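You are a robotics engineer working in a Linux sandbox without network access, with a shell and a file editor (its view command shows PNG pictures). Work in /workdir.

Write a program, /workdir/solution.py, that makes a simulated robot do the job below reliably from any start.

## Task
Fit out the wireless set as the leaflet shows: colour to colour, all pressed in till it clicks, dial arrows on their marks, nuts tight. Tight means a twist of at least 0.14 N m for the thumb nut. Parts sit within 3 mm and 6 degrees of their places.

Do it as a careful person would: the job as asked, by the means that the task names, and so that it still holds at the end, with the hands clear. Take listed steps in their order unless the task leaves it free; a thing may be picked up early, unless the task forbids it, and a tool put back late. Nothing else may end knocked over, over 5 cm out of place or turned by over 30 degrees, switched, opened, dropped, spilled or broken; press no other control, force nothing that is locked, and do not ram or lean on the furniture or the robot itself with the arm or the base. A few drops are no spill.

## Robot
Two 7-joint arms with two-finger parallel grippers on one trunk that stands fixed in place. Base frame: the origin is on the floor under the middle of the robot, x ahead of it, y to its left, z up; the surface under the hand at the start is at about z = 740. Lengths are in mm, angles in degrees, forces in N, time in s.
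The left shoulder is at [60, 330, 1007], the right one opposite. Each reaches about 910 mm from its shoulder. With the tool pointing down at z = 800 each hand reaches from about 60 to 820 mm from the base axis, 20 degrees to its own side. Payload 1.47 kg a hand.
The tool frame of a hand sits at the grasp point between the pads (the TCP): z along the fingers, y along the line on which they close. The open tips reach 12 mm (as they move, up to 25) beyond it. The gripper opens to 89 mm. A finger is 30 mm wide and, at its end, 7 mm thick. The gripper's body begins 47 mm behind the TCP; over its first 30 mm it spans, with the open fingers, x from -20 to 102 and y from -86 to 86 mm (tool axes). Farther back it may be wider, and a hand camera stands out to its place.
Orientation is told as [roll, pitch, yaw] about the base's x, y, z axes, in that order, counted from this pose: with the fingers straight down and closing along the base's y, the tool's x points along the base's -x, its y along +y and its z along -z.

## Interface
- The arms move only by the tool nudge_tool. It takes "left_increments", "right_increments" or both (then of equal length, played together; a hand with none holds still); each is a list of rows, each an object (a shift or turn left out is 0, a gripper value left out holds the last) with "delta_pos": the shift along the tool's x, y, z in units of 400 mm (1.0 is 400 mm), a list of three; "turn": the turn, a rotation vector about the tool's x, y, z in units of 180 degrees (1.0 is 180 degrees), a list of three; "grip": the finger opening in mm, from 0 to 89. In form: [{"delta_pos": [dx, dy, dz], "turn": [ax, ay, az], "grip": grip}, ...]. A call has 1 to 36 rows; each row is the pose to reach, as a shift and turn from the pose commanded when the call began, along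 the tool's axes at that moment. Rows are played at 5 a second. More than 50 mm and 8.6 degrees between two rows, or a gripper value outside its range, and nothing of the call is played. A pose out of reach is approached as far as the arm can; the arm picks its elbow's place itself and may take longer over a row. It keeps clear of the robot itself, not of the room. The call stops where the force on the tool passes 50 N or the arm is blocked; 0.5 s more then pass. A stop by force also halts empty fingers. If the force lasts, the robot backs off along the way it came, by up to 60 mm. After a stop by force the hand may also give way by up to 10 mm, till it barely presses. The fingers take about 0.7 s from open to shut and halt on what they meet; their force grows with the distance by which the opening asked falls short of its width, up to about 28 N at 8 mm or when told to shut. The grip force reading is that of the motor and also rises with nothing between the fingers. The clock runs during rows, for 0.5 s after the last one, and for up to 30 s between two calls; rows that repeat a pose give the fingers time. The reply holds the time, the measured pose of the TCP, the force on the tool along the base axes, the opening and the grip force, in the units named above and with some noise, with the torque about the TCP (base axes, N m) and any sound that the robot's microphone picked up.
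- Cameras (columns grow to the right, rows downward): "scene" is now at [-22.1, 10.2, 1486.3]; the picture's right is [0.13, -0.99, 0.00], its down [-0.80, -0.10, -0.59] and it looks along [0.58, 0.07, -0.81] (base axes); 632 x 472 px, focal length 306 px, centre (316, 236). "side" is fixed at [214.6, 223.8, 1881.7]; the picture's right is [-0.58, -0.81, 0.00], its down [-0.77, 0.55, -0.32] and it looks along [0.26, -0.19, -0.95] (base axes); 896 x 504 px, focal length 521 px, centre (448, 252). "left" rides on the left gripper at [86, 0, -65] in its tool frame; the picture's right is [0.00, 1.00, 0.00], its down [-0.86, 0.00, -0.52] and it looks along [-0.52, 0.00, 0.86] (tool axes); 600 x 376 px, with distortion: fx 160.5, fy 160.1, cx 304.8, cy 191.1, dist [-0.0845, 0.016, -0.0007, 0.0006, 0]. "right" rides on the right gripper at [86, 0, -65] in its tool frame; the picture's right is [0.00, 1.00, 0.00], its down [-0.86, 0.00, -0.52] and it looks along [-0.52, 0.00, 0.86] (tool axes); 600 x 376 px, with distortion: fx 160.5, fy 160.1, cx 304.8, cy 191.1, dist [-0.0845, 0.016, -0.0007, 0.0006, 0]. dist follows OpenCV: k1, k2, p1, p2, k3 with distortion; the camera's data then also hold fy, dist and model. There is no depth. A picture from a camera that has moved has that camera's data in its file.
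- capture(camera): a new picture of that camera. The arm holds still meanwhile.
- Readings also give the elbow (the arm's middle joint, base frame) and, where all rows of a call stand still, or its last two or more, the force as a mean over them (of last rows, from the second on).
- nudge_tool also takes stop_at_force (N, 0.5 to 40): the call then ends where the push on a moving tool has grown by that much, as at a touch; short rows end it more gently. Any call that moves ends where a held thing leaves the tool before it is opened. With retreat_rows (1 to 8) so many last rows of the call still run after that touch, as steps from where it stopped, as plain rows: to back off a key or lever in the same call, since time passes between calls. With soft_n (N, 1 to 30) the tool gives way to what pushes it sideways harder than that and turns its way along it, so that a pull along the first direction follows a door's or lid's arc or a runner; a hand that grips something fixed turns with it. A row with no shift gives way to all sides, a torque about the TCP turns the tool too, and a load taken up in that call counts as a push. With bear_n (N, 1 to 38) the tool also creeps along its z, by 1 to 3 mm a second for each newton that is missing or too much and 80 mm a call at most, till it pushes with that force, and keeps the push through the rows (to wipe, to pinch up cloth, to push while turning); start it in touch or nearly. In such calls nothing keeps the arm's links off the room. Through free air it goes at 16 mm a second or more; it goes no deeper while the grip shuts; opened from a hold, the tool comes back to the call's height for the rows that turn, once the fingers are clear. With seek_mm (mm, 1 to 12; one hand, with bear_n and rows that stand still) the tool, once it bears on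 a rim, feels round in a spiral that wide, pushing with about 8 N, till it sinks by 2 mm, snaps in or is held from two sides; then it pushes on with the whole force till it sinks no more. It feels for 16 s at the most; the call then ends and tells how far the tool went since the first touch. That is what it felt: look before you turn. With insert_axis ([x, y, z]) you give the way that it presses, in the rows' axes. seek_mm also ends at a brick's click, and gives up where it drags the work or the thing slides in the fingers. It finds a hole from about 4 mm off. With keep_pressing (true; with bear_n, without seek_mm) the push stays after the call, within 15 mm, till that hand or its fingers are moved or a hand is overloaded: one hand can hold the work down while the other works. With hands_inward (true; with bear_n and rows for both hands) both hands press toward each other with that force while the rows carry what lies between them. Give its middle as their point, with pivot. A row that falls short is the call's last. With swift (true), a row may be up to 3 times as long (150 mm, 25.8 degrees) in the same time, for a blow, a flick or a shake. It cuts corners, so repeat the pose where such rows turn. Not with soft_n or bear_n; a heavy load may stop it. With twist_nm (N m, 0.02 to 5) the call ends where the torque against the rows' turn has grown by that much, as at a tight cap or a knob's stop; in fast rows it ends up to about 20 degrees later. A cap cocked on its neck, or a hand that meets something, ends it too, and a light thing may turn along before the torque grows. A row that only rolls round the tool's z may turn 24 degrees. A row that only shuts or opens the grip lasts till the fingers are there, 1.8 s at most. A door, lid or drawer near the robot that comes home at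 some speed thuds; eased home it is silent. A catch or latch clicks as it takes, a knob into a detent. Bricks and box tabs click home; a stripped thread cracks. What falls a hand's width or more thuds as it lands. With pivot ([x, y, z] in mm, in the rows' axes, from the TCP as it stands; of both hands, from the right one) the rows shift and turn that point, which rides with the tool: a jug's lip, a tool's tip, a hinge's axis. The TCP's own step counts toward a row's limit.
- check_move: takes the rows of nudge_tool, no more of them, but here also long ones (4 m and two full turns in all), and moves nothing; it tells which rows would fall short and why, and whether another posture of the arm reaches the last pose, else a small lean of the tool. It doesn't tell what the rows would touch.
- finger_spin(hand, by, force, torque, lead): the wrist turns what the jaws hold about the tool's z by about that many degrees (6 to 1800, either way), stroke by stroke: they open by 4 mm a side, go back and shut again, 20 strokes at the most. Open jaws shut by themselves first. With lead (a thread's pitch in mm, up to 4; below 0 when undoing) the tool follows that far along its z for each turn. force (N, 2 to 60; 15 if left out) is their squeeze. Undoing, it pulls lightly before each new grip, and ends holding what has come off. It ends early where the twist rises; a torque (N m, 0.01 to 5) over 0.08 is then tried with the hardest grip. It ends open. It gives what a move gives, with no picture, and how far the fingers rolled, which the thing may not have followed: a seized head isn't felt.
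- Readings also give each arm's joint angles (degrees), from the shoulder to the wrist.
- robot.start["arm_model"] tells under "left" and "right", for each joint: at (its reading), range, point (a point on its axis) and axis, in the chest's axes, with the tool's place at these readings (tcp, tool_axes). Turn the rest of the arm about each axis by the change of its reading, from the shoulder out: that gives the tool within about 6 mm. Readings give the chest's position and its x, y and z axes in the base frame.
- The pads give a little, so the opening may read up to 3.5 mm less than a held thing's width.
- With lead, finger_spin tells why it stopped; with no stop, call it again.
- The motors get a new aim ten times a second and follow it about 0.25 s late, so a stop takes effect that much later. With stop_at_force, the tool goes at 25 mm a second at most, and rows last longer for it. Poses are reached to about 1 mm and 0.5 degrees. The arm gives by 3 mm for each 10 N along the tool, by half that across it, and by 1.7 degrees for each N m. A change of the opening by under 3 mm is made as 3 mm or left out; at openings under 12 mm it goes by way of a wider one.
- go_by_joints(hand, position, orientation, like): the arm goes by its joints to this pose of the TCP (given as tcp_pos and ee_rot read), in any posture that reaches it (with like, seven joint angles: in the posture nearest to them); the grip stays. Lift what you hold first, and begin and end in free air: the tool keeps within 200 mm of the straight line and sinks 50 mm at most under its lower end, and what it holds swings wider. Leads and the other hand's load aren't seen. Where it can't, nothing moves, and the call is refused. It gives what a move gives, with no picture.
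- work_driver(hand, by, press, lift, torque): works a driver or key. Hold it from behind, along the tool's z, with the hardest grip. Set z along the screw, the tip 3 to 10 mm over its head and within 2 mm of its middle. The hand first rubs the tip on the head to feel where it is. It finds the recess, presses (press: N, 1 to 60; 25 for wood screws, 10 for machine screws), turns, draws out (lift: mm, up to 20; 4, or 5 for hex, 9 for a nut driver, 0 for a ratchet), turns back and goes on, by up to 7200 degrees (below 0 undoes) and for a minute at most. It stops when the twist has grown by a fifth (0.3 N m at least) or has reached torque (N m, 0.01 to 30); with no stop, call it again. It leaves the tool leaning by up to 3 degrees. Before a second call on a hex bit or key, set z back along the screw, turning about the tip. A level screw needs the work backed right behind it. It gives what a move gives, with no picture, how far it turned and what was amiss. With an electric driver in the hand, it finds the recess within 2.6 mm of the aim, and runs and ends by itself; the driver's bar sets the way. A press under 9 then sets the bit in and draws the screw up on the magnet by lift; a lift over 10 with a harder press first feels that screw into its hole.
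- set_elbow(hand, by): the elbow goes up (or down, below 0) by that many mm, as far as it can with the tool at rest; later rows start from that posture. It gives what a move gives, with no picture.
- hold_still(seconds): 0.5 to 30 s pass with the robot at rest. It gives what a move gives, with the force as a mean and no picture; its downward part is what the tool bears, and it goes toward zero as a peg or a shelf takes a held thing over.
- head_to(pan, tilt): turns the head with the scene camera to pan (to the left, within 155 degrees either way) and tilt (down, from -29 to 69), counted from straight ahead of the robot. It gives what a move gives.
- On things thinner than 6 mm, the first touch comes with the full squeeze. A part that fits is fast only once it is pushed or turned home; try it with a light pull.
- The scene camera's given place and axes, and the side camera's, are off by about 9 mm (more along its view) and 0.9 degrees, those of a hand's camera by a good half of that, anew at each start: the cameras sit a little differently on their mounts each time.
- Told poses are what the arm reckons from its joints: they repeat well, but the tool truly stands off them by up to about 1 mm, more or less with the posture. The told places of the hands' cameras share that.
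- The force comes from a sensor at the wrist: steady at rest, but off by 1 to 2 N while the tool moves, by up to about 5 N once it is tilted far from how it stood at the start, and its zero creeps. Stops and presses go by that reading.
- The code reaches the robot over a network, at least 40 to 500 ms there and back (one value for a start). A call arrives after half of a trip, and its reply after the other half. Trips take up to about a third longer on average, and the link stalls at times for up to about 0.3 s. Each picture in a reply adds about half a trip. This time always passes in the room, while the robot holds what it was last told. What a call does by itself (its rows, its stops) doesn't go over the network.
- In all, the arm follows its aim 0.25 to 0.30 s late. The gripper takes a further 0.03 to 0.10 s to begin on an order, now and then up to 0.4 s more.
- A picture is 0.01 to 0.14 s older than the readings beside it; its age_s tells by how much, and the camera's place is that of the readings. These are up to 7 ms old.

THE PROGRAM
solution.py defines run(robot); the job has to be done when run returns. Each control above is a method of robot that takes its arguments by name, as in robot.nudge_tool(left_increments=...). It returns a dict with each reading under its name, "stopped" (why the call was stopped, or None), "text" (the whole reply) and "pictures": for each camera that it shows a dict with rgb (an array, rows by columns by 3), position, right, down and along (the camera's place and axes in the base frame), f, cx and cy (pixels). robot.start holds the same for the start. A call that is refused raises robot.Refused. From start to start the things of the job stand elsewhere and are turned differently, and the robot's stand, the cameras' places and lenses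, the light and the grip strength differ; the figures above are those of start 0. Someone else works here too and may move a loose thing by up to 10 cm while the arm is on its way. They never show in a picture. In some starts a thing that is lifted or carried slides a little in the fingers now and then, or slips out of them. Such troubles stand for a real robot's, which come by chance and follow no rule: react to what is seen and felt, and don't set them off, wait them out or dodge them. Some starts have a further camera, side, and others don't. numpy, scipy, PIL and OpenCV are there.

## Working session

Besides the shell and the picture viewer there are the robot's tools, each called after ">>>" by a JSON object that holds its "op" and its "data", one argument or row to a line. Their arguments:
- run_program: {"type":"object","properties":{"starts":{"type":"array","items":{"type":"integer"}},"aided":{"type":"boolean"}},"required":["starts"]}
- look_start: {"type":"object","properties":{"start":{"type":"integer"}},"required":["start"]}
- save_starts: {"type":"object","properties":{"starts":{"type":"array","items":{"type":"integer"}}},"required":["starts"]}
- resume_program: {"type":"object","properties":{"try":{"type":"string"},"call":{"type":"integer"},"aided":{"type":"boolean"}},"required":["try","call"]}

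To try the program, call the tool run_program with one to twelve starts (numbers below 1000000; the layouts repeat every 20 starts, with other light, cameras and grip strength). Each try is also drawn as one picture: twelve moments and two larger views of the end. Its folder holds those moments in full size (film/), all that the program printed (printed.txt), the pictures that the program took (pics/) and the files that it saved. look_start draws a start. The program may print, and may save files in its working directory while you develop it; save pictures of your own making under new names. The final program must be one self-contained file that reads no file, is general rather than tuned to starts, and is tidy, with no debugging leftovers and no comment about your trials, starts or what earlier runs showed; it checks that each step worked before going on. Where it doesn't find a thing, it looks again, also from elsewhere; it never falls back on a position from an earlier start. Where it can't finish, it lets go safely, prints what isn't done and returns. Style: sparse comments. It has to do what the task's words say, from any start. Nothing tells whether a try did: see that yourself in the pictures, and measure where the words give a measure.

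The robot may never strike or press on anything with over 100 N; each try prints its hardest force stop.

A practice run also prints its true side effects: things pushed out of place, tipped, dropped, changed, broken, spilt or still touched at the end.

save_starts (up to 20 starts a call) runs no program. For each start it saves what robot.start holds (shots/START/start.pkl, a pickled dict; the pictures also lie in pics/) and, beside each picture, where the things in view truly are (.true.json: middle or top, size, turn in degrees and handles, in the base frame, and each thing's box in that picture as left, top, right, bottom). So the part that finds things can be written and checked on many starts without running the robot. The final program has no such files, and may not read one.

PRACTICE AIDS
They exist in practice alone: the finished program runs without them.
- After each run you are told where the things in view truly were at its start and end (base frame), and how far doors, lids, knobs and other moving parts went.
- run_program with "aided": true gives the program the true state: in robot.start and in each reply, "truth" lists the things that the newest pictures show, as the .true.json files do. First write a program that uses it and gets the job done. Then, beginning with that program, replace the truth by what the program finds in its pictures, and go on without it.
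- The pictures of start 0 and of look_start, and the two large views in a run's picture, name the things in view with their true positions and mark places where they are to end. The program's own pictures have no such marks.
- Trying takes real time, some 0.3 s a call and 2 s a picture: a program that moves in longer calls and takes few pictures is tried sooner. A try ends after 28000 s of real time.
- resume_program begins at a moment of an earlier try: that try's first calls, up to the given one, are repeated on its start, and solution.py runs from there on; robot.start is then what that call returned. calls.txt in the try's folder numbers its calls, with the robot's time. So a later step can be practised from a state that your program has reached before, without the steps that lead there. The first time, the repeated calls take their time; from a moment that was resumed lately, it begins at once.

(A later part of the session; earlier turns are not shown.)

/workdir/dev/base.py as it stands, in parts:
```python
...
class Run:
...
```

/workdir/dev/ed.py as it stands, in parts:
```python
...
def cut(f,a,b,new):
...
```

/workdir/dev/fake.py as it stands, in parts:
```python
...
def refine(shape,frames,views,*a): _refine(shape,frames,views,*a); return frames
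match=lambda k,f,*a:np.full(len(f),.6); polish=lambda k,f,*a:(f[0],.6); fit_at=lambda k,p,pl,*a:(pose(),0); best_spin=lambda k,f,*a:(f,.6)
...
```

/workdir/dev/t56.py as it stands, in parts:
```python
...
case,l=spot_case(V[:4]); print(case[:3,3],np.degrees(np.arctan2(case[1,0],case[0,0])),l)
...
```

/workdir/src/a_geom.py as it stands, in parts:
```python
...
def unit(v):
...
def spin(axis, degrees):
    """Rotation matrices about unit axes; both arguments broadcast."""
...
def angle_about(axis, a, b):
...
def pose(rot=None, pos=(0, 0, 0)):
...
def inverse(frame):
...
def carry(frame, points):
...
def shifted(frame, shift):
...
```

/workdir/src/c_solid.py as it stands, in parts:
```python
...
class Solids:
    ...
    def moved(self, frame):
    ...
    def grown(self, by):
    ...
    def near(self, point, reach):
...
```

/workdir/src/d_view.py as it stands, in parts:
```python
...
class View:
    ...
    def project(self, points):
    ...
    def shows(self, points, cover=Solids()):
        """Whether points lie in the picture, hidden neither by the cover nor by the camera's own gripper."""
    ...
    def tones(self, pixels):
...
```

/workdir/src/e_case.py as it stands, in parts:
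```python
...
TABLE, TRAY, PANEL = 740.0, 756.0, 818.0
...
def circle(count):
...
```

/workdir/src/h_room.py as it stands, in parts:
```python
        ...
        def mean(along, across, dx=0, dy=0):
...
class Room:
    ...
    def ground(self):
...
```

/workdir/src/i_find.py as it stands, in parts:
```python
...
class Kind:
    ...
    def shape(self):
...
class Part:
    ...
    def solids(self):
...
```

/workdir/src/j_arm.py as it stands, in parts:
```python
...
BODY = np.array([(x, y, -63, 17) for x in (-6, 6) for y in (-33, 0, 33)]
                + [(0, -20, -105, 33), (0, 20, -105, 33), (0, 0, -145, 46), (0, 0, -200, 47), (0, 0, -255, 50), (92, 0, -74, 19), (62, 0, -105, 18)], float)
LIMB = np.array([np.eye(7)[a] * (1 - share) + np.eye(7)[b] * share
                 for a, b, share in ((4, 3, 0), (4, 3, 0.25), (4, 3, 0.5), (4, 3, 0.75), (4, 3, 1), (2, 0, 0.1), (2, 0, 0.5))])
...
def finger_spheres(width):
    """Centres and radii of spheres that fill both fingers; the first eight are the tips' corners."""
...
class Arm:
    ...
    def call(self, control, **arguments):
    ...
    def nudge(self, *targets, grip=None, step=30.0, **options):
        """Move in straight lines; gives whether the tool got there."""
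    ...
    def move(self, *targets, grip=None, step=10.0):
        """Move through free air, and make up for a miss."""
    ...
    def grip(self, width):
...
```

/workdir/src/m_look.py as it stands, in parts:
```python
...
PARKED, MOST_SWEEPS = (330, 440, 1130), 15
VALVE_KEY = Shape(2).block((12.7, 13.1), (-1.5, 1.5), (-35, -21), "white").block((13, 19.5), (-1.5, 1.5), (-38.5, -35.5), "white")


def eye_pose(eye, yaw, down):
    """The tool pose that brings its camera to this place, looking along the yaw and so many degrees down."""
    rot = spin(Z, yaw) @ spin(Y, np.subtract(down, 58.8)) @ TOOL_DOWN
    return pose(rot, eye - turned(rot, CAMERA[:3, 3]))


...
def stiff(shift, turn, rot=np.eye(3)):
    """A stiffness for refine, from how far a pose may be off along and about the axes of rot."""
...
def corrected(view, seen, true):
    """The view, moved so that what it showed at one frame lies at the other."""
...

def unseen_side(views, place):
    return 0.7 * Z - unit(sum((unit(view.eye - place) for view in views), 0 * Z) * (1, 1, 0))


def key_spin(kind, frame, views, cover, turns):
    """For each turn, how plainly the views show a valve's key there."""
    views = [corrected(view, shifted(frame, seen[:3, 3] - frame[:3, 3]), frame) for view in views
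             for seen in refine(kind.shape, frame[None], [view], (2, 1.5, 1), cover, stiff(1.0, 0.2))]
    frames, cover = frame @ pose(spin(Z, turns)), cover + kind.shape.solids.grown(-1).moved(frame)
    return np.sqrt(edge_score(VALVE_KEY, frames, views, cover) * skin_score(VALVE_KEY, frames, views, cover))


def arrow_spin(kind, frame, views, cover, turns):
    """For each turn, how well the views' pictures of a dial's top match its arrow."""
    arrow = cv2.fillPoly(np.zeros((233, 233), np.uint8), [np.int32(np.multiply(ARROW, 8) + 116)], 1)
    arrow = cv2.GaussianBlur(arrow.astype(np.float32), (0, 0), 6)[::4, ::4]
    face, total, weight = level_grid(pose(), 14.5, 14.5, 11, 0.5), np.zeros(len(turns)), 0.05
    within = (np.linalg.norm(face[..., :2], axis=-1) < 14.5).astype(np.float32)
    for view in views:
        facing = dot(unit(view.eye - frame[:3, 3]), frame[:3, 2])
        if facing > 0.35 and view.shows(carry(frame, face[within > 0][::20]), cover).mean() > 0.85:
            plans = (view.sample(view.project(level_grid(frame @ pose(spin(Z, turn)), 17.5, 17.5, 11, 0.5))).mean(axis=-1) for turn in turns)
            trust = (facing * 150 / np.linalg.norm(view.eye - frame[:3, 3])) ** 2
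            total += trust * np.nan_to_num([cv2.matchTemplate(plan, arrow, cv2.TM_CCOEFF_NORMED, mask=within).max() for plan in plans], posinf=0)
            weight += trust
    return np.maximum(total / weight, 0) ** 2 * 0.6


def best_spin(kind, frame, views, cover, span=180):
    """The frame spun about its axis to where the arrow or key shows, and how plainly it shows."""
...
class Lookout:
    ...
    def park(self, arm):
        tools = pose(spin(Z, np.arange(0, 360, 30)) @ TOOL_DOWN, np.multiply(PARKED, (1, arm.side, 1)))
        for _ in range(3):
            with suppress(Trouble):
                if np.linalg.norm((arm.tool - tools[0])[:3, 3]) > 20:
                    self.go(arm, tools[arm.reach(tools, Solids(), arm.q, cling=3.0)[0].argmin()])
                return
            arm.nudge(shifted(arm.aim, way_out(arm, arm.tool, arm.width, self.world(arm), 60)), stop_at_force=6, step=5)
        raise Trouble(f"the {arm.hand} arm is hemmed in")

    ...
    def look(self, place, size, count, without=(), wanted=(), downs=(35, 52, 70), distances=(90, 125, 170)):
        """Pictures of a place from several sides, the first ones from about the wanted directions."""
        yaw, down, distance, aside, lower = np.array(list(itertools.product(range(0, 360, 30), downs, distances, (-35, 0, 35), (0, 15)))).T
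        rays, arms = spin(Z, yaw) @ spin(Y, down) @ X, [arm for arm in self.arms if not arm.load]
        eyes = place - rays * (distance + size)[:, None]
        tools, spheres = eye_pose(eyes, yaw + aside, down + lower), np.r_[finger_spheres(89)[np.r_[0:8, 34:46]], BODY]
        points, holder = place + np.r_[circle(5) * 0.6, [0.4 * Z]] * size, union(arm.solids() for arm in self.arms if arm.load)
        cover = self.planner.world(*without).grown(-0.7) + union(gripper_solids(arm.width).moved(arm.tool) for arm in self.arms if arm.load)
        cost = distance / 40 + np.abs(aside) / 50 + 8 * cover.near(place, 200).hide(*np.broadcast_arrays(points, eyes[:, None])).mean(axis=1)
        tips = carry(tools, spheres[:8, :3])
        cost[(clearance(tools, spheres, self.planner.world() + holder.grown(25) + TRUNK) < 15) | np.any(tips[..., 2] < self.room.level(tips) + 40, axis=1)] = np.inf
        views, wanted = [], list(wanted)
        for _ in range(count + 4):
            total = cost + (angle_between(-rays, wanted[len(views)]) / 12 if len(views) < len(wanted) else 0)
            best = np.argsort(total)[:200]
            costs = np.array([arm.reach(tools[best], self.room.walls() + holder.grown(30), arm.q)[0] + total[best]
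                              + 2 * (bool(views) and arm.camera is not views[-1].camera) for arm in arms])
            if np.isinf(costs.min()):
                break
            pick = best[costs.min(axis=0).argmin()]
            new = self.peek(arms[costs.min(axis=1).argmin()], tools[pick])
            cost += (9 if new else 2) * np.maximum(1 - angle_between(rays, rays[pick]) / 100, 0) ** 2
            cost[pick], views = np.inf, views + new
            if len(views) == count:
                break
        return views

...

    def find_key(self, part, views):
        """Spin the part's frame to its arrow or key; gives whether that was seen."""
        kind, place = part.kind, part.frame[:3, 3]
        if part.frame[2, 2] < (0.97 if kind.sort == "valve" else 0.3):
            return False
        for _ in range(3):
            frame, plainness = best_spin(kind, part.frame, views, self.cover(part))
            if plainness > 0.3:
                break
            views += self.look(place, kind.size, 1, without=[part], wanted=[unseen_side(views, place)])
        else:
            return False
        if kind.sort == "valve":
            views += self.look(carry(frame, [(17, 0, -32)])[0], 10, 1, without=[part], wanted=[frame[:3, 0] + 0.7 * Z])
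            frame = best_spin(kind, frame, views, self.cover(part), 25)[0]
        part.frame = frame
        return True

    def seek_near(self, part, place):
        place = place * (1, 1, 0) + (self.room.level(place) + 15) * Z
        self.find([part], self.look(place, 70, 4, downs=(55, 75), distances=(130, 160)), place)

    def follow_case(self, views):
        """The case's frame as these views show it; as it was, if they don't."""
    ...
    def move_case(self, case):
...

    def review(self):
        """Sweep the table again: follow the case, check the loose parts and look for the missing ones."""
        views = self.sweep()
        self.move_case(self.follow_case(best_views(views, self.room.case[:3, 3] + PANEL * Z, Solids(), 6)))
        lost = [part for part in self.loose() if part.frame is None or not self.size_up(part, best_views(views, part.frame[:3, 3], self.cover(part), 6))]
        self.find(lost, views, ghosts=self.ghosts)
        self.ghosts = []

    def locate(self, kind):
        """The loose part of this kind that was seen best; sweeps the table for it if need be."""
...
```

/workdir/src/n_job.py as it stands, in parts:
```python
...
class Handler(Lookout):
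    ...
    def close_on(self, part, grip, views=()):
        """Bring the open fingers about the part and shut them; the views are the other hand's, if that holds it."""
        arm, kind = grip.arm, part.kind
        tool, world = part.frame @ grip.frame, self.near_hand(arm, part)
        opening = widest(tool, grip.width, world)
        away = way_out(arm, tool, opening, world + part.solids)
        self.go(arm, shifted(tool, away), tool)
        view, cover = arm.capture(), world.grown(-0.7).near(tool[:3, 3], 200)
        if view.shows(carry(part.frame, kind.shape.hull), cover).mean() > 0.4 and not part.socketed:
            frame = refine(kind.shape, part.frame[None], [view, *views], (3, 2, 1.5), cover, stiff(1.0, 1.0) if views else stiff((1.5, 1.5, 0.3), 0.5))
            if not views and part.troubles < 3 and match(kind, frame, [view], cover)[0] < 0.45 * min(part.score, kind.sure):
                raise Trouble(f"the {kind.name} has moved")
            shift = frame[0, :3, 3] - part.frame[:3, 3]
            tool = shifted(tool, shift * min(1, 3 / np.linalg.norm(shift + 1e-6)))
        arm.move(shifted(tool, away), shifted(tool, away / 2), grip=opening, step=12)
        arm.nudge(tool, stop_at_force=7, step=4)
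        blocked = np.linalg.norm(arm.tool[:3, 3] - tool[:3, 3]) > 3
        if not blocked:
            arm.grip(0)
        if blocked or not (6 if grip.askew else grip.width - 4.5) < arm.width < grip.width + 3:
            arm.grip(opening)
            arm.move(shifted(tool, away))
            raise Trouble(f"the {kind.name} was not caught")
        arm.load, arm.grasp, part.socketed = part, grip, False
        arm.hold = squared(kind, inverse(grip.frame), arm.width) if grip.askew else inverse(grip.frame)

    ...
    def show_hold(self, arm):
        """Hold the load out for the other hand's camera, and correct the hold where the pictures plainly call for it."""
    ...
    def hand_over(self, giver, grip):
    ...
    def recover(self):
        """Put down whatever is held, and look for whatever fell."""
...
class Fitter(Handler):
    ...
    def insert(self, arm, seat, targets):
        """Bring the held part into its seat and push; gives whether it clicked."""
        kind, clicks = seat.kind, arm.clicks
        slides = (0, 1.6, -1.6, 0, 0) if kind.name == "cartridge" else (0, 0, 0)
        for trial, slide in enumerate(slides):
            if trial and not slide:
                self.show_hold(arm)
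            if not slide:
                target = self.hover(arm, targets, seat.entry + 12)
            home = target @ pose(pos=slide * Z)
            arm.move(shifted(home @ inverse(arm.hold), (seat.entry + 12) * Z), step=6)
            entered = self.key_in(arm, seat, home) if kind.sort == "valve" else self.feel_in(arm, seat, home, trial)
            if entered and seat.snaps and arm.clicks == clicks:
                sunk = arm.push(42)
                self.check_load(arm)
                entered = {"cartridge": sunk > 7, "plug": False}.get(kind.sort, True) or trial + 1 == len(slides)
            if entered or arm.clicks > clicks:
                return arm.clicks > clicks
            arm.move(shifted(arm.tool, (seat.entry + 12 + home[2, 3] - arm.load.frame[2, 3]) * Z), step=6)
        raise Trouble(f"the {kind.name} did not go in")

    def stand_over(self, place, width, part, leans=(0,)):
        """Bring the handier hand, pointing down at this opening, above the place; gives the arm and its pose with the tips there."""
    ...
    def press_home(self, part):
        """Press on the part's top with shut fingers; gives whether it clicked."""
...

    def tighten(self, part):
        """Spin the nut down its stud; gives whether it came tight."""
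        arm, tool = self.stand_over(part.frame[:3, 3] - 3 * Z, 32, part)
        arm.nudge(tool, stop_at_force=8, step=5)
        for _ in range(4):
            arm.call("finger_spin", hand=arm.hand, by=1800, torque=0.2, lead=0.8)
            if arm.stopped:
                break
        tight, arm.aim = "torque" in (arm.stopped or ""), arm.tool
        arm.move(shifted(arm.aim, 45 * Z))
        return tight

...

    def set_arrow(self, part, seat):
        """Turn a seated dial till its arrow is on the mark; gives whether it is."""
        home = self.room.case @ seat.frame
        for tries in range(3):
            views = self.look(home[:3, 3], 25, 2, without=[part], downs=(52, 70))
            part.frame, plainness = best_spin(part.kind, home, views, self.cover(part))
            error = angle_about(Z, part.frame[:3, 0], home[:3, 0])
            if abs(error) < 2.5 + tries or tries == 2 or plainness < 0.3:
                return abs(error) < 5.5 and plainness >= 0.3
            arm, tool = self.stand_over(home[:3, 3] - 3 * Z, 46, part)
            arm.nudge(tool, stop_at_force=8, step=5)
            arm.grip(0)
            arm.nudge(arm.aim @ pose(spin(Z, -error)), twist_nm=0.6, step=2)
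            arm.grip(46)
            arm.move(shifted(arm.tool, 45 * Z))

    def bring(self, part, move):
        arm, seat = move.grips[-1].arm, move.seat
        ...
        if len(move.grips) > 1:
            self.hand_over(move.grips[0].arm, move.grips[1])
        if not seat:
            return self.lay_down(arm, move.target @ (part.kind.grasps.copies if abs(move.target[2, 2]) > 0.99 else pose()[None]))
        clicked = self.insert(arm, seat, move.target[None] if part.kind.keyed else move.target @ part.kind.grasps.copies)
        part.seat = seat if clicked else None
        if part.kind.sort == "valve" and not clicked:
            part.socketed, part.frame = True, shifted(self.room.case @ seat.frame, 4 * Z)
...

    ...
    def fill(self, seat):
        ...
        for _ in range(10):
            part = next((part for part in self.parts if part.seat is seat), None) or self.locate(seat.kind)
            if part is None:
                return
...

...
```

View /tmp/a.png

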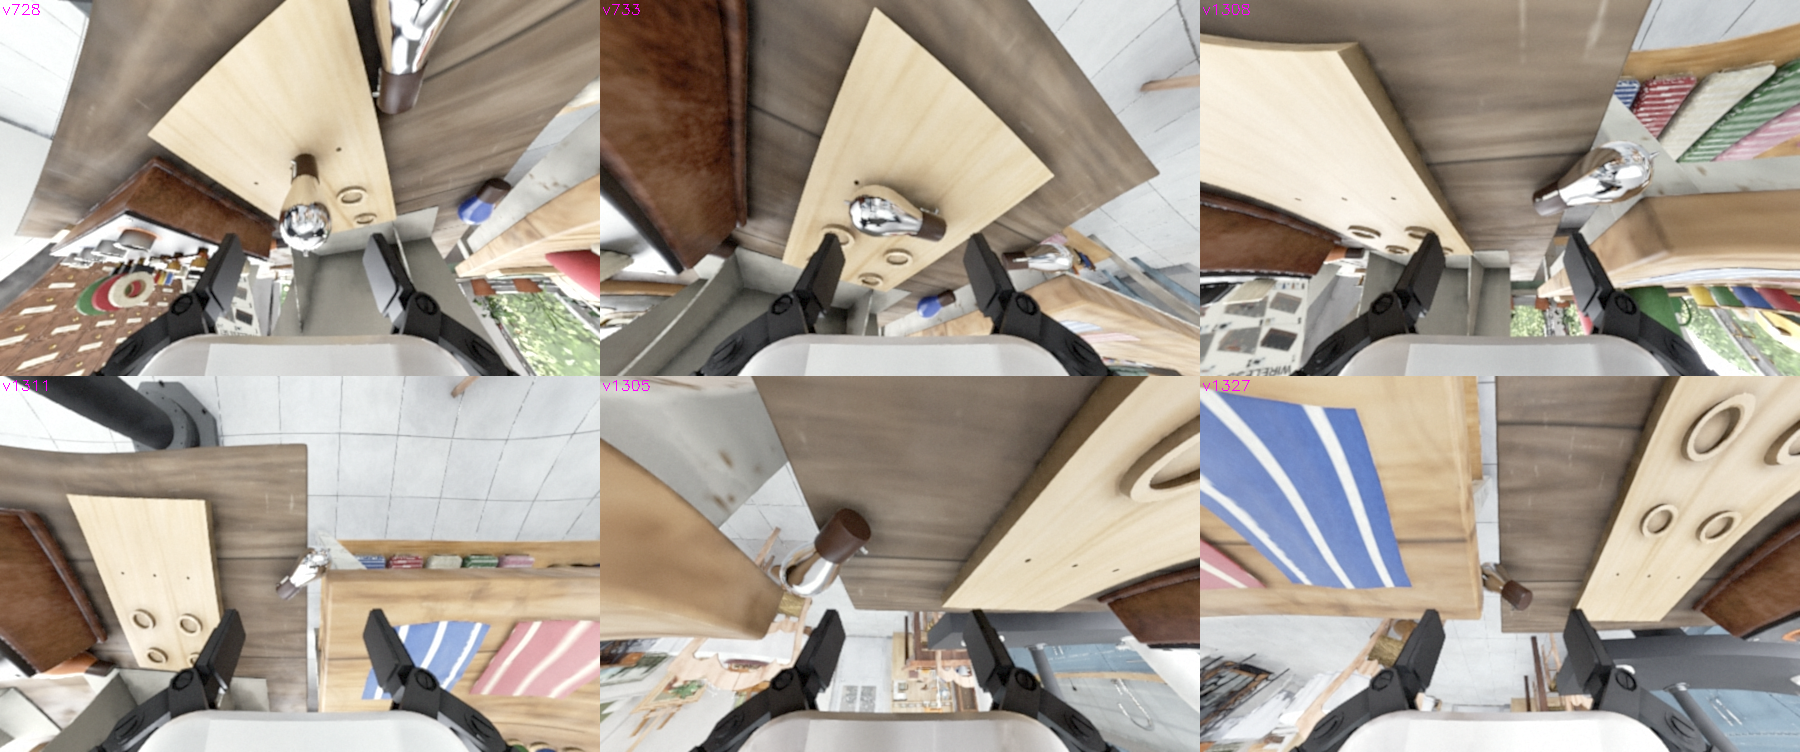

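```bash
cd /workdir && cat > dev/t91.py <<'E'
exec(open('/workdir/dev/base.py').read())
from collections import Counter
C=Counter()
for d in sorted(glob.glob(f'/workdir/runs/{sys.argv[1]}_*')):
    r=Run(d.split('/')[-1]); E=r.events
    for i,e in enumerate(E):
        if e['name']=='insert':
            k=e['args'][1][1].split()[-1]; res=e.get('result',e.get('trouble','?')); res=res if isinstance(res,bool) else str(res)[-12:]
            sub=[x['name'] for x in E if e['n0']<=x['n0']<e.get('n1',0) and x['name'] in('feel_in','key_in')]
            mf=[x for x in E[i:] if x['name'] in('make_fast','advance')]
            after=mf[0].get('result','T') if mf and mf[0]['name']=='make_fast' else ''
            C[(k,res,len(sub),after)]+=1
for k in sorted(C,key=str): print(k,C[k])
E
python dev/t91.py 015; grep -n "class Part" -A32 src/i_find.py; cat mk.sh; cat dev/ed.py
```

```text
('cartridge', True, 1, '') 12
('coil', False, 1, '') 1
('coil', True, 1, '') 35
('dial', True, 1, '') 24
('knob', True, 1, '') 24
('link', False, 1, '') 15
('nut', 'id not go in', 3, '') 5
('nut', False, 1, '') 24
('plug', ' slipped out', 1, '') 1
('plug', 'et has moved', 0, '') 2
('plug', 'for the hand', 1, '') 1
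('plug', 'id not go in', 3, '') 1
('plug', True, 1, '') 36
('valve', '?', 0, '') 1
('valve', 'et has moved', 0, '') 2
('valve', 'et has moved', 1, '') 1
('valve', 'for the hand', 1, '') 1
('valve', 'id not go in', 3, '') 10
('valve', False, 1, '') 2
('valve', False, 2, '') 1
('valve', True, 1, '') 44
78:class Part:
79-    kind: Kind
80-    frame: np.ndarray = None
81-    score: float = 0.0
82-    seat: "Seat" = None
83-    socketed: bool = False
84-    troubles: int = 0
85-    fell_at: np.ndarray = None
86-    missed: list = field(default_factory=list)
87-
88-    @property
89-    def solids(self):
90-        return Solids() if self.frame is None else self.kind.shape.solids.moved(self.frame)
91-
92-    def fall(self):
93-        self.frame, self.fell_at = None, self.frame[:3, 3]
94-
95-
96-def levelled(kind, frames):
97-    """Round parts spun about their axis till their y lies level."""
98-    return frames @ pose(spin(Z, np.degrees(np.arctan2(-frames[..., 2, 1], -frames[..., 2, 0])) * kind.round))
99-
100-
101-def gaps(kind, frames, ground):
102-    return ground.distance(carry(frames, kind.shape.hull)).min(axis=-1)
103-
104-
105-def settled(kind, frames, ground):
106-    """The nearest poses in which the part rests squarely."""
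107-    ups = spin(Y, np.array(kind.rests))[:, 2] @ levelled(kind, frames)[:, :3, :3].swapaxes(1, 2)
108-    frames = pose(align(ups[np.arange(len(ups)), ups[..., 2].argmax(axis=1)], Z) @ frames[:, :3, :3], frames[:, :3, 3])
109-    gap = gaps(kind, frames, ground)
110-    return shifted(frames, np.outer(np.where(np.abs(gap - kind.raised) < np.abs(gap), kind.raised, 0) - gap, Z))
# mk.sh [SUBSETS expr | clean]
cd /workdir; rm -f /tmp/claim_*
cat src/*.py > solution.py
if [ "$1" != clean ]; then (cat dev/trace.py; echo "SUBSETS = ${1:-None}"; cat dev/wrap.py) >> solution.py; fi
python -c "import ast;ast.parse(open('solution.py').read())"; wc -l solution.py
def sub(f,a,b):
    f='/workdir/'+(f if '/' in f else __import__('glob').glob(f'/workdir/src/{f}_*.py')[0][9:])
    s=open(f).read(); assert s.count(a)==1,(f,a,s.count(a)); open(f,'w').write(s.replace(a,b))
def cut(f,a,b,new):
    f='/workdir/'+(f if '/' in f else __import__('glob').glob(f'/workdir/src/{f}_*.py')[0][9:])
    s=open(f).read(); assert s.count(a)==1,(f,a,s.count(a)); i=s.index(a); j=s.index(b,i+1) if b else len(s); open(f,'w').write(s[:i]+new+s[j:])
```

```bash
cd /workdir && cat > /tmp/e1.py <<'E'
exec(open('/workdir/dev/ed.py').read())
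cut('m','VALVE_KEY = Shape','\n\ndef eye_pose','')
cut('m','def unseen_side','def arrow_spin','''def unseen_side(views, place):
    """The slanting direction from the place that lies farthest from all the views."""
    ways = unit(circle(24) + 0.7 * Z)
    return ways[np.max([ways @ unit(view.eye - place) for view in views] or [ways[:, 0]], axis=0).argmin()]


def key_spin(kind, frame, views, cover, turns):
    """For each turn, how plainly the views show the pale stripe of a valve's key there."""
    stripe = (spin(Z, np.add.outer(turns, (-22, -3, 3, 22))) @ (13 * X))[:, :, None] + np.outer(np.arange(-33, -22, 2.0), Z)
    total, weight = np.zeros(len(turns)), 0.3
    for view in views:
        seen = shifted(frame, refine(kind.shape, frame[None], [view], (2, 1.5, 1), cover, stiff(1.0, 0.2))[0, :3, 3] - frame[:3, 3])
        points, eye = carry(seen, stripe.reshape(-1, 3)).reshape(stripe.shape), carry(inverse(seen), [view.eye])[0]
        light = view.tones(view.project(points))[0]
        ridge = light[:, 1:3].mean(axis=1) - light[:, ::3].max(axis=1)
        shown = view.shows(points, cover + kind.shape.solids.grown(-1).moved(seen)).all(axis=1)
        trust = shown * np.clip(3 * spin(Z, turns) @ X @ unit(eye * (1, 1, 0)) - 1.7, 0, 1)[:, None] * (130 / np.linalg.norm(eye)) ** 2
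        total, weight = total + (trust * np.clip(ridge, 0, 2)).mean(axis=1), weight + trust.mean(axis=1)
    return total / weight


''')
cut('m','    def find_key','    def seek_near','''    def find_key(self, part, views):
        """Spin the part's frame to its arrow or key; gives whether that was seen."""
        valve, hinted = part.kind.sort == "valve", False
        if part.frame[2, 2] < (0.97 if valve else 0.3):
            return False
        place, enough = part.frame[:3, 3] - 25 * valve * Z, 0.7 if valve else 0.3
        for _ in range(5):
            frame, plainness = best_spin(part.kind, part.frame, views, self.cover(part))
            if plainness > enough:
                part.frame = frame
                return True
            hinted = valve and plainness > 0.08 and not hinted
            enough = 0.3 if hinted else enough
            side = frame[:3, 0] + 0.7 * Z if hinted else unseen_side(views, place)
            views += self.look(place, 15 if valve else part.kind.size, 1, without=[part], wanted=[side])
        return False

''')
sub('m','(-35, 0, 35), (0, 15)))).T','(-35, 0, 35), (0, 15, 30)))).T')
sub('m','''        tools, spheres = eye_pose(eyes, yaw + aside, down + lower), np.r_[finger_spheres(89)[np.r_[0:8, 34:46]], BODY]
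''','''        tools, spheres = eye_pose(eyes, yaw + aside, down + lower), np.r_[finger_spheres(89)[np.r_[0:8, 34:46]], BODY, BETWEEN_FINGERS]
''')
sub('m','cost = distance / 40 + np.abs(aside) / 50 +','cost = distance / 40 + np.abs(aside) / 50 + (lower > 15) / 3 +')
sub('j','LIMB = np.array([np.eye(7)','BETWEEN_FINGERS = np.array([(0, y, 3, 9) for y in (-24, 0, 24)], float)\nLIMB = np.array([np.eye(7)')
sub('m','''    def review(self):''','''    def track_case(self):
        views = self.look(self.room.case[:3, 3] + PANEL * Z, 0, 3, downs=(55, 75), distances=(230, 260))
        self.move_case(self.follow_case(views))

    def review(self):''')
sub('i','''    socketed: bool = False
''','''    left_in: "Seat" = None
    socketed: bool = False
''')
sub('n','''(6 if grip.askew else grip.width - 4.5) < arm.width < grip.width + 3:''','''(6 if grip.askew else grip.width - 4.5) < arm.width < grip.width + (7.5 if kind.sort == "valve" else 3):''')
sub('n','arm.load, arm.grasp, part.socketed = part, grip, False','arm.load, arm.grasp, part.left_in, part.socketed = part, grip, None, False')
sub('n','''                entered = {"cartridge": sunk > 7, "plug": False}.get(kind.sort, True) or trial + 1 == len(slides)
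''','''                entered = kind.sort == "valve" or (kind.sort == "cartridge" and sunk > 7) or trial + 1 == len(slides)
''')
cut('n','    def tighten','    def set_arrow','''    def tighten(self, part, seat):
        """Spin the nut down its stud; gives whether it was there and came tight."""
        arm, tool = self.stand_over((self.room.case @ seat.frame)[:3, 3] + Z, 32, part)
        arm.nudge(tool, stop_at_force=8, step=5)
        tight = there = np.linalg.norm((arm.tool - tool)[:3, 3]) < 3
        if there:
            arm.grip(0)
            tight = there = 18 < arm.width < 25
            arm.grip(32)
        for _ in range(4 * there):
            arm.call("finger_spin", hand=arm.hand, by=1800, torque=0.2, lead=0.8)
            tight, arm.aim = "torque" in (arm.stopped or ""), arm.tool
            if arm.stopped:
                break
        arm.move(shifted(arm.aim, 45 * Z))
        return tight

    def height_in(self, part, seat):
        """How far close pictures show the part above its place in the seat; None if it is not in the seat."""
        kind, home, views = part.kind, self.room.case @ seat.frame, []
        if part.socketed:
            return part.frame[2, 3] - home[2, 3]
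        if kind.round and abs(home[2, 2]) > 0.99:
            home = home @ pose(spin(Z, angle_about(Z, home[:3, 0], part.frame[:3, 0])))
        cover, starts = self.planner.ground(part).grown(-0.7).near(home[:3, 3], 200), shifted(home, np.outer(np.arange(0, seat.snug + 3, 2), Z))
        for enough in (0.4, 0.3) if kind.name == "link" else (0.75, 0.65):
            sides = [unseen_side(views, home[:3, 3])] if views else []
            new = self.look(home[:3, 3], kind.size, 2, without=[part], wanted=sides, downs=(35, 52))
            views += [corrected(view, self.follow_case([view]), self.room.case) for view in new]
            frames = refine(kind.shape, starts, views, (3, 2, 1.5), cover, stiff((0.5, 0.5, 2), 1.5))
            scores = match(kind, frames, views, cover)
            off = (frames[scores.argmax()] - home)[:3, 3]
            if scores.max() > enough * kind.sure and np.linalg.norm(off[:2]) < 2.5 and off[2] < seat.snug + 3:
                part.frame, part.score = frames[scores.argmax()], scores.max()
                return off[2]
        return None

    def make_fast(self, part, seat):
        """Press or screw a part that stands in its seat home; gives whether it is home."""
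        if part.kind.name == "nut":
            return any(self.tighten(part, seat) and (self.height_in(part, seat) or 0) < 2.5 for _ in range(2))
        for tries in range(3):
            height = self.height_in(part, seat)
            if height is None or part.kind.name == "link":
                return height is not None
            if tries == 2:
                return height < 1.5 and part.score > part.kind.sure
            if self.press_home(part):
                return True

''')
sub('n','''            self.hand_over(move.grips[0].arm, move.grips[1])
''','''            self.hand_over(move.grips[0].arm, move.grips[1])
            if part.kind.sort == "coil":
                self.show_hold(arm)
''')
sub('n','''        part.seat = seat if clicked else None
''','''        part.left_in, part.seat = seat, seat if clicked else None
''')
sub('n','''            part = next((part for part in self.parts if part.seat is seat), None) or self.locate(seat.kind)
''','''            part = next((part for part in self.parts if part.left_in is seat and part.frame is not None), None) or self.locate(seat.kind)
''')
sub('n','''                with suppress(Trouble):
                    self.recover()
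                if part.troubles''','''                with suppress(Trouble):
                    self.recover()
                    self.track_case()
                if part.troubles''')
E
python /tmp/e1.py && sed -n 1,20p src/m_look.py && cat dev/trace.py && cat dev/fake.py | head -120 | cut -c1-190
```

```text
# ---------------------------------------------------------------- looking

PARKED, MOST_SWEEPS = (330, 440, 1130), 15


def eye_pose(eye, yaw, down):
    """The tool pose that brings its camera to this place, looking along the yaw and so many degrees down."""
    rot = spin(Z, yaw) @ spin(Y, np.subtract(down, 58.8)) @ TOOL_DOWN
    return pose(rot, eye - turned(rot, CAMERA[:3, 3]))


def way_out(arm, tool, width, world, length=45.0):
    """The freest straight way out of this pose for the fingers, as a shift."""
    angles = np.arange(-90, 91, 10)
    ways = spin(Y, angles) @ -Z @ tool[:3, :3].T
    frames = shifted(tool, ways[:, None] * (length * np.linspace(0.15, 1, 9) ** 2)[:, None])
    gaps = np.minimum(clearance(frames, finger_spheres(width), world), clearance(frames, BODY, world))
    merit = np.minimum(gaps, 4).min(axis=1) + np.minimum(gaps, 20).mean(axis=1) / 5 + ways[:, 2] - np.abs(angles) / 150
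    return length * ways[np.argmax(merit - np.minimum(arm.reach(frames[:, -1], Solids())[0], 50) / 10)]



TRACE_LOOK = 'survey sweep find inspect size_up seek_near find_key review'
TRACE_HAND = 'close_on study_hold show_hold let_go hand_over lay_down recover'
TRACE_FIT = 'advance insert key_in feel_in press_home tighten height_in set_arrow'
# kinematic dry run with perception stubbed: python dev/fake.py N
exec(open('/workdir/dev/base.py').read())
n=int(sys.argv[1]); os.makedirs(f'/tmp/fake{n}',exist_ok=True); os.chdir(f'/tmp/fake{n}')
exec(open('/workdir/dev/trace.py').read()); SUBSETS=None; exec(compile(open('/workdir/dev/wrap.py').read(),'/workdir/dev/wrap.py','exec'))
ROOM,FOUND=pickle.load(open(f'/workdir/ds/found{n}.pkl','rb'))
class Fake:
    class Refused(Exception): pass
    def __init__(s):
        s.start=pickle.load(open(f'/workdir/shots/{n}/start.pkl','rb')); s.st={k:v for k,v in s.start.items() if k.startswith(HANDS)}; s.t=0
        s.K={h:Kinematics(s.start['arm_model'][h],pose(np.array(s.start['chest axes']).T,s.start['chest position'])) for h in HANDS}
        s.T={h:pose(from_angles(s.st[h+'_ee_rot']),s.st[h+'_tcp_pos']) for h in HANDS}
    def put(s,h,T,q=None):
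        q0=np.array(s.st[h+'_joint angles']) if q is None else np.array(q); _,Q,_=s.K[h].postures(T[None],.5)
        d=np.abs(Q-q0).max(1) if len(Q) else [999]
        if np.min(d)>30: log('FAKE UNREACHED',fr(T),np.min(d)); return False
        s.T[h]=T; s.st[h+'_joint angles']=Q[d.argmin()].tolist(); s.st[h+'_tcp_pos']=T[:3,3].tolist(); s.st[h+'_ee_rot']=to_angles(T[:3,:3]); return True
    def reply(s,text='',stopped=None): return dict(s.st,time=s.t,text=text,stopped=stopped)
    def nudge_tool(s,**kw):
        for h in HANDS:
            rows=kw.get(h+'_increments')
            if not rows: continue
            assert len(rows)<=36,len(rows); T0=s.T[h]; s.t+=len(rows)*.2+.5
            for r in rows:
                if not s.put(h,T0@twist(np.r_[np.array(r.get('delta_pos',[0,0,0]))*400,np.array(r.get('turn',[0,0,0]))*180])): break
                if 'grip' in r: s.st[h+'_grip_width']=r['grip'] if r['grip']>0 or len(rows)>1 else WANT[0]
            if 'bear_n' in kw:
                s.t+=14; s.put(h,shifted(s.T[h],-WANT[1]*Z)); return s.reply('heard: snap' if WANT[2] else '')
        return s.reply()
    def go_by_joints(s,hand,position,orientation,like):
        s.t+=np.abs(np.array(like)-s.st[hand+'_joint angles']).max()/55+1.2; s.put(hand,pose(from_angles(orientation),position),like); return s.reply()
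    def finger_spin(s,hand,**k): s.t+=140; s.put(hand,shifted(s.T[hand],-4*Z)); return s.reply('','torque')
    def capture(s,camera):
        C=s.T[camera]@CAMERA; return dict(text='',pictures={camera:dict(s.start['pictures'][camera],position=C[:3,3],right=C[:3,0],down=C[:3,1],along=C[:3,2])})
WANT=[0,0,0]
_c=Handler.close_on
def close_on(self,part,grip,*a): WANT[0]=grip.width-1; return _c(self,part,grip,*a)
Handler.close_on=close_on
_i=Fitter.insert
def insert(self,arm,seat,target): WANT[1]=seat.entry+3; WANT[2]=seat.kind.name not in('link','nut','knob','dial'); return _i(self,arm,seat,target)
Fitter.insert=insert
def touch(self,depth,force=4): self.nudge(shifted(self.aim,-(depth-8.5)*Z)); self.stopped='force'
def push(self,force,depth=12): self.state['clicks']+=1; return 4
Arm.touch,Arm.push=touch,push
spot_case=lambda v,*a:([ROOM.case],.4); find_tray=lambda v,c,e:ROOM.trays[(e+1)//2]; balance=lambda *a:None
calibrate=lambda v,c,*a:(c,np.ones(50,bool)); tune=lambda v,g,c:g[0]
def measure(self,v): self.near,self.right,self.left,self.far,self.extras=ROOM.near,ROOM.right,ROOM.left,ROOM.far,ROOM.extras
def measure_back(self,v,c): self.back,self.stands=ROOM.back,ROOM.stands
Room.measure,Room.measure_back=measure,measure_back
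def find_parts(parts,*a):
    for p in parts:
        for i,(k,f,s) in enumerate(FOUND):
            if k==p.kind.name: p.frame,p.score=f,s; del FOUND[i]; break
_refine=refine
def refine(shape,frames,views,*a): _refine(shape,frames,views,*a); return frames
match=lambda k,f,*a:np.full(len(f),.6); polish=lambda k,f,*a:(f[0],.6); fit_at=lambda k,p,pl,*a:(pose(),0); best_spin=lambda k,f,*a:(f,.6)
run(Fake())
```

```bash
cd /workdir && sed -i "s/TRACE_LOOK = '/TRACE_LOOK = 'track_case /" dev/trace.py && bash mk.sh && grep -h -A12 "< tighten" runs/015_*/log.txt | grep "< height_in" | awk '{print $3}' | tr '\n' ' '; echo; cat fakeall.sh; time bash fakeall.sh 0 2 9 15
```

```text
2662 solution.py
0.75 0.69 0.70 0.77 0.71 0.11 0.81 0.60 0.09 -0.31 0.49 0.36 0.54 0.30 0.21 0.37 0.08 0.59 0.25 0.20 0.27 0.47 1.32 
export OMP_NUM_THREADS=1
cd /workdir; echo $@ | tr ' ' '\n' | xargs -P2 -I{} sh -c 'python dev/fake.py {} > /tmp/fake{}.out 2>&1'
for n in $@; do echo "$n $(tail -1 /tmp/fake$n/log.txt | cut -d' ' -f3-9) | $(cat /tmp/fake$n.out | tr '\n' ' ' | sed 's/Not done: //g' | cut -c1-300) | $(grep -h "~ \|FAKE" /tmp/fake$n/log.txt | sed 's/^ *//; s/UNREACHED.*//; s/~ //' | cut -c1-34 | sort | uniq -c | tr -s ' ' | tr '\n' ';')"; done
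0 cpu 65 rss 200 t 1978.3712760027402 | blue plug  | 
2 cpu 55 rss 194 t 1468.1908235929286 |  | 
9 cpu 66 rss 202 t 1583.9921578951482 |  |  3 FAKE ; 1 the left arm did not get there;
15 cpu 62 rss 218 t 1557.323273896873 |  |  1 FAKE ; 1 out of reach; 1 the way is too winding;
real	2m9.081s
user	4m5.639s
sys	0m2.545s
```

```bash
cd /workdir
cp -r src dev/src_bak6; bash mk.sh; df -h /workdir | tail -1; du -sh runs
```

```text
2662 solution.py
/dev/vda        252G   11G   71G  14% /
9.1G	runs
```

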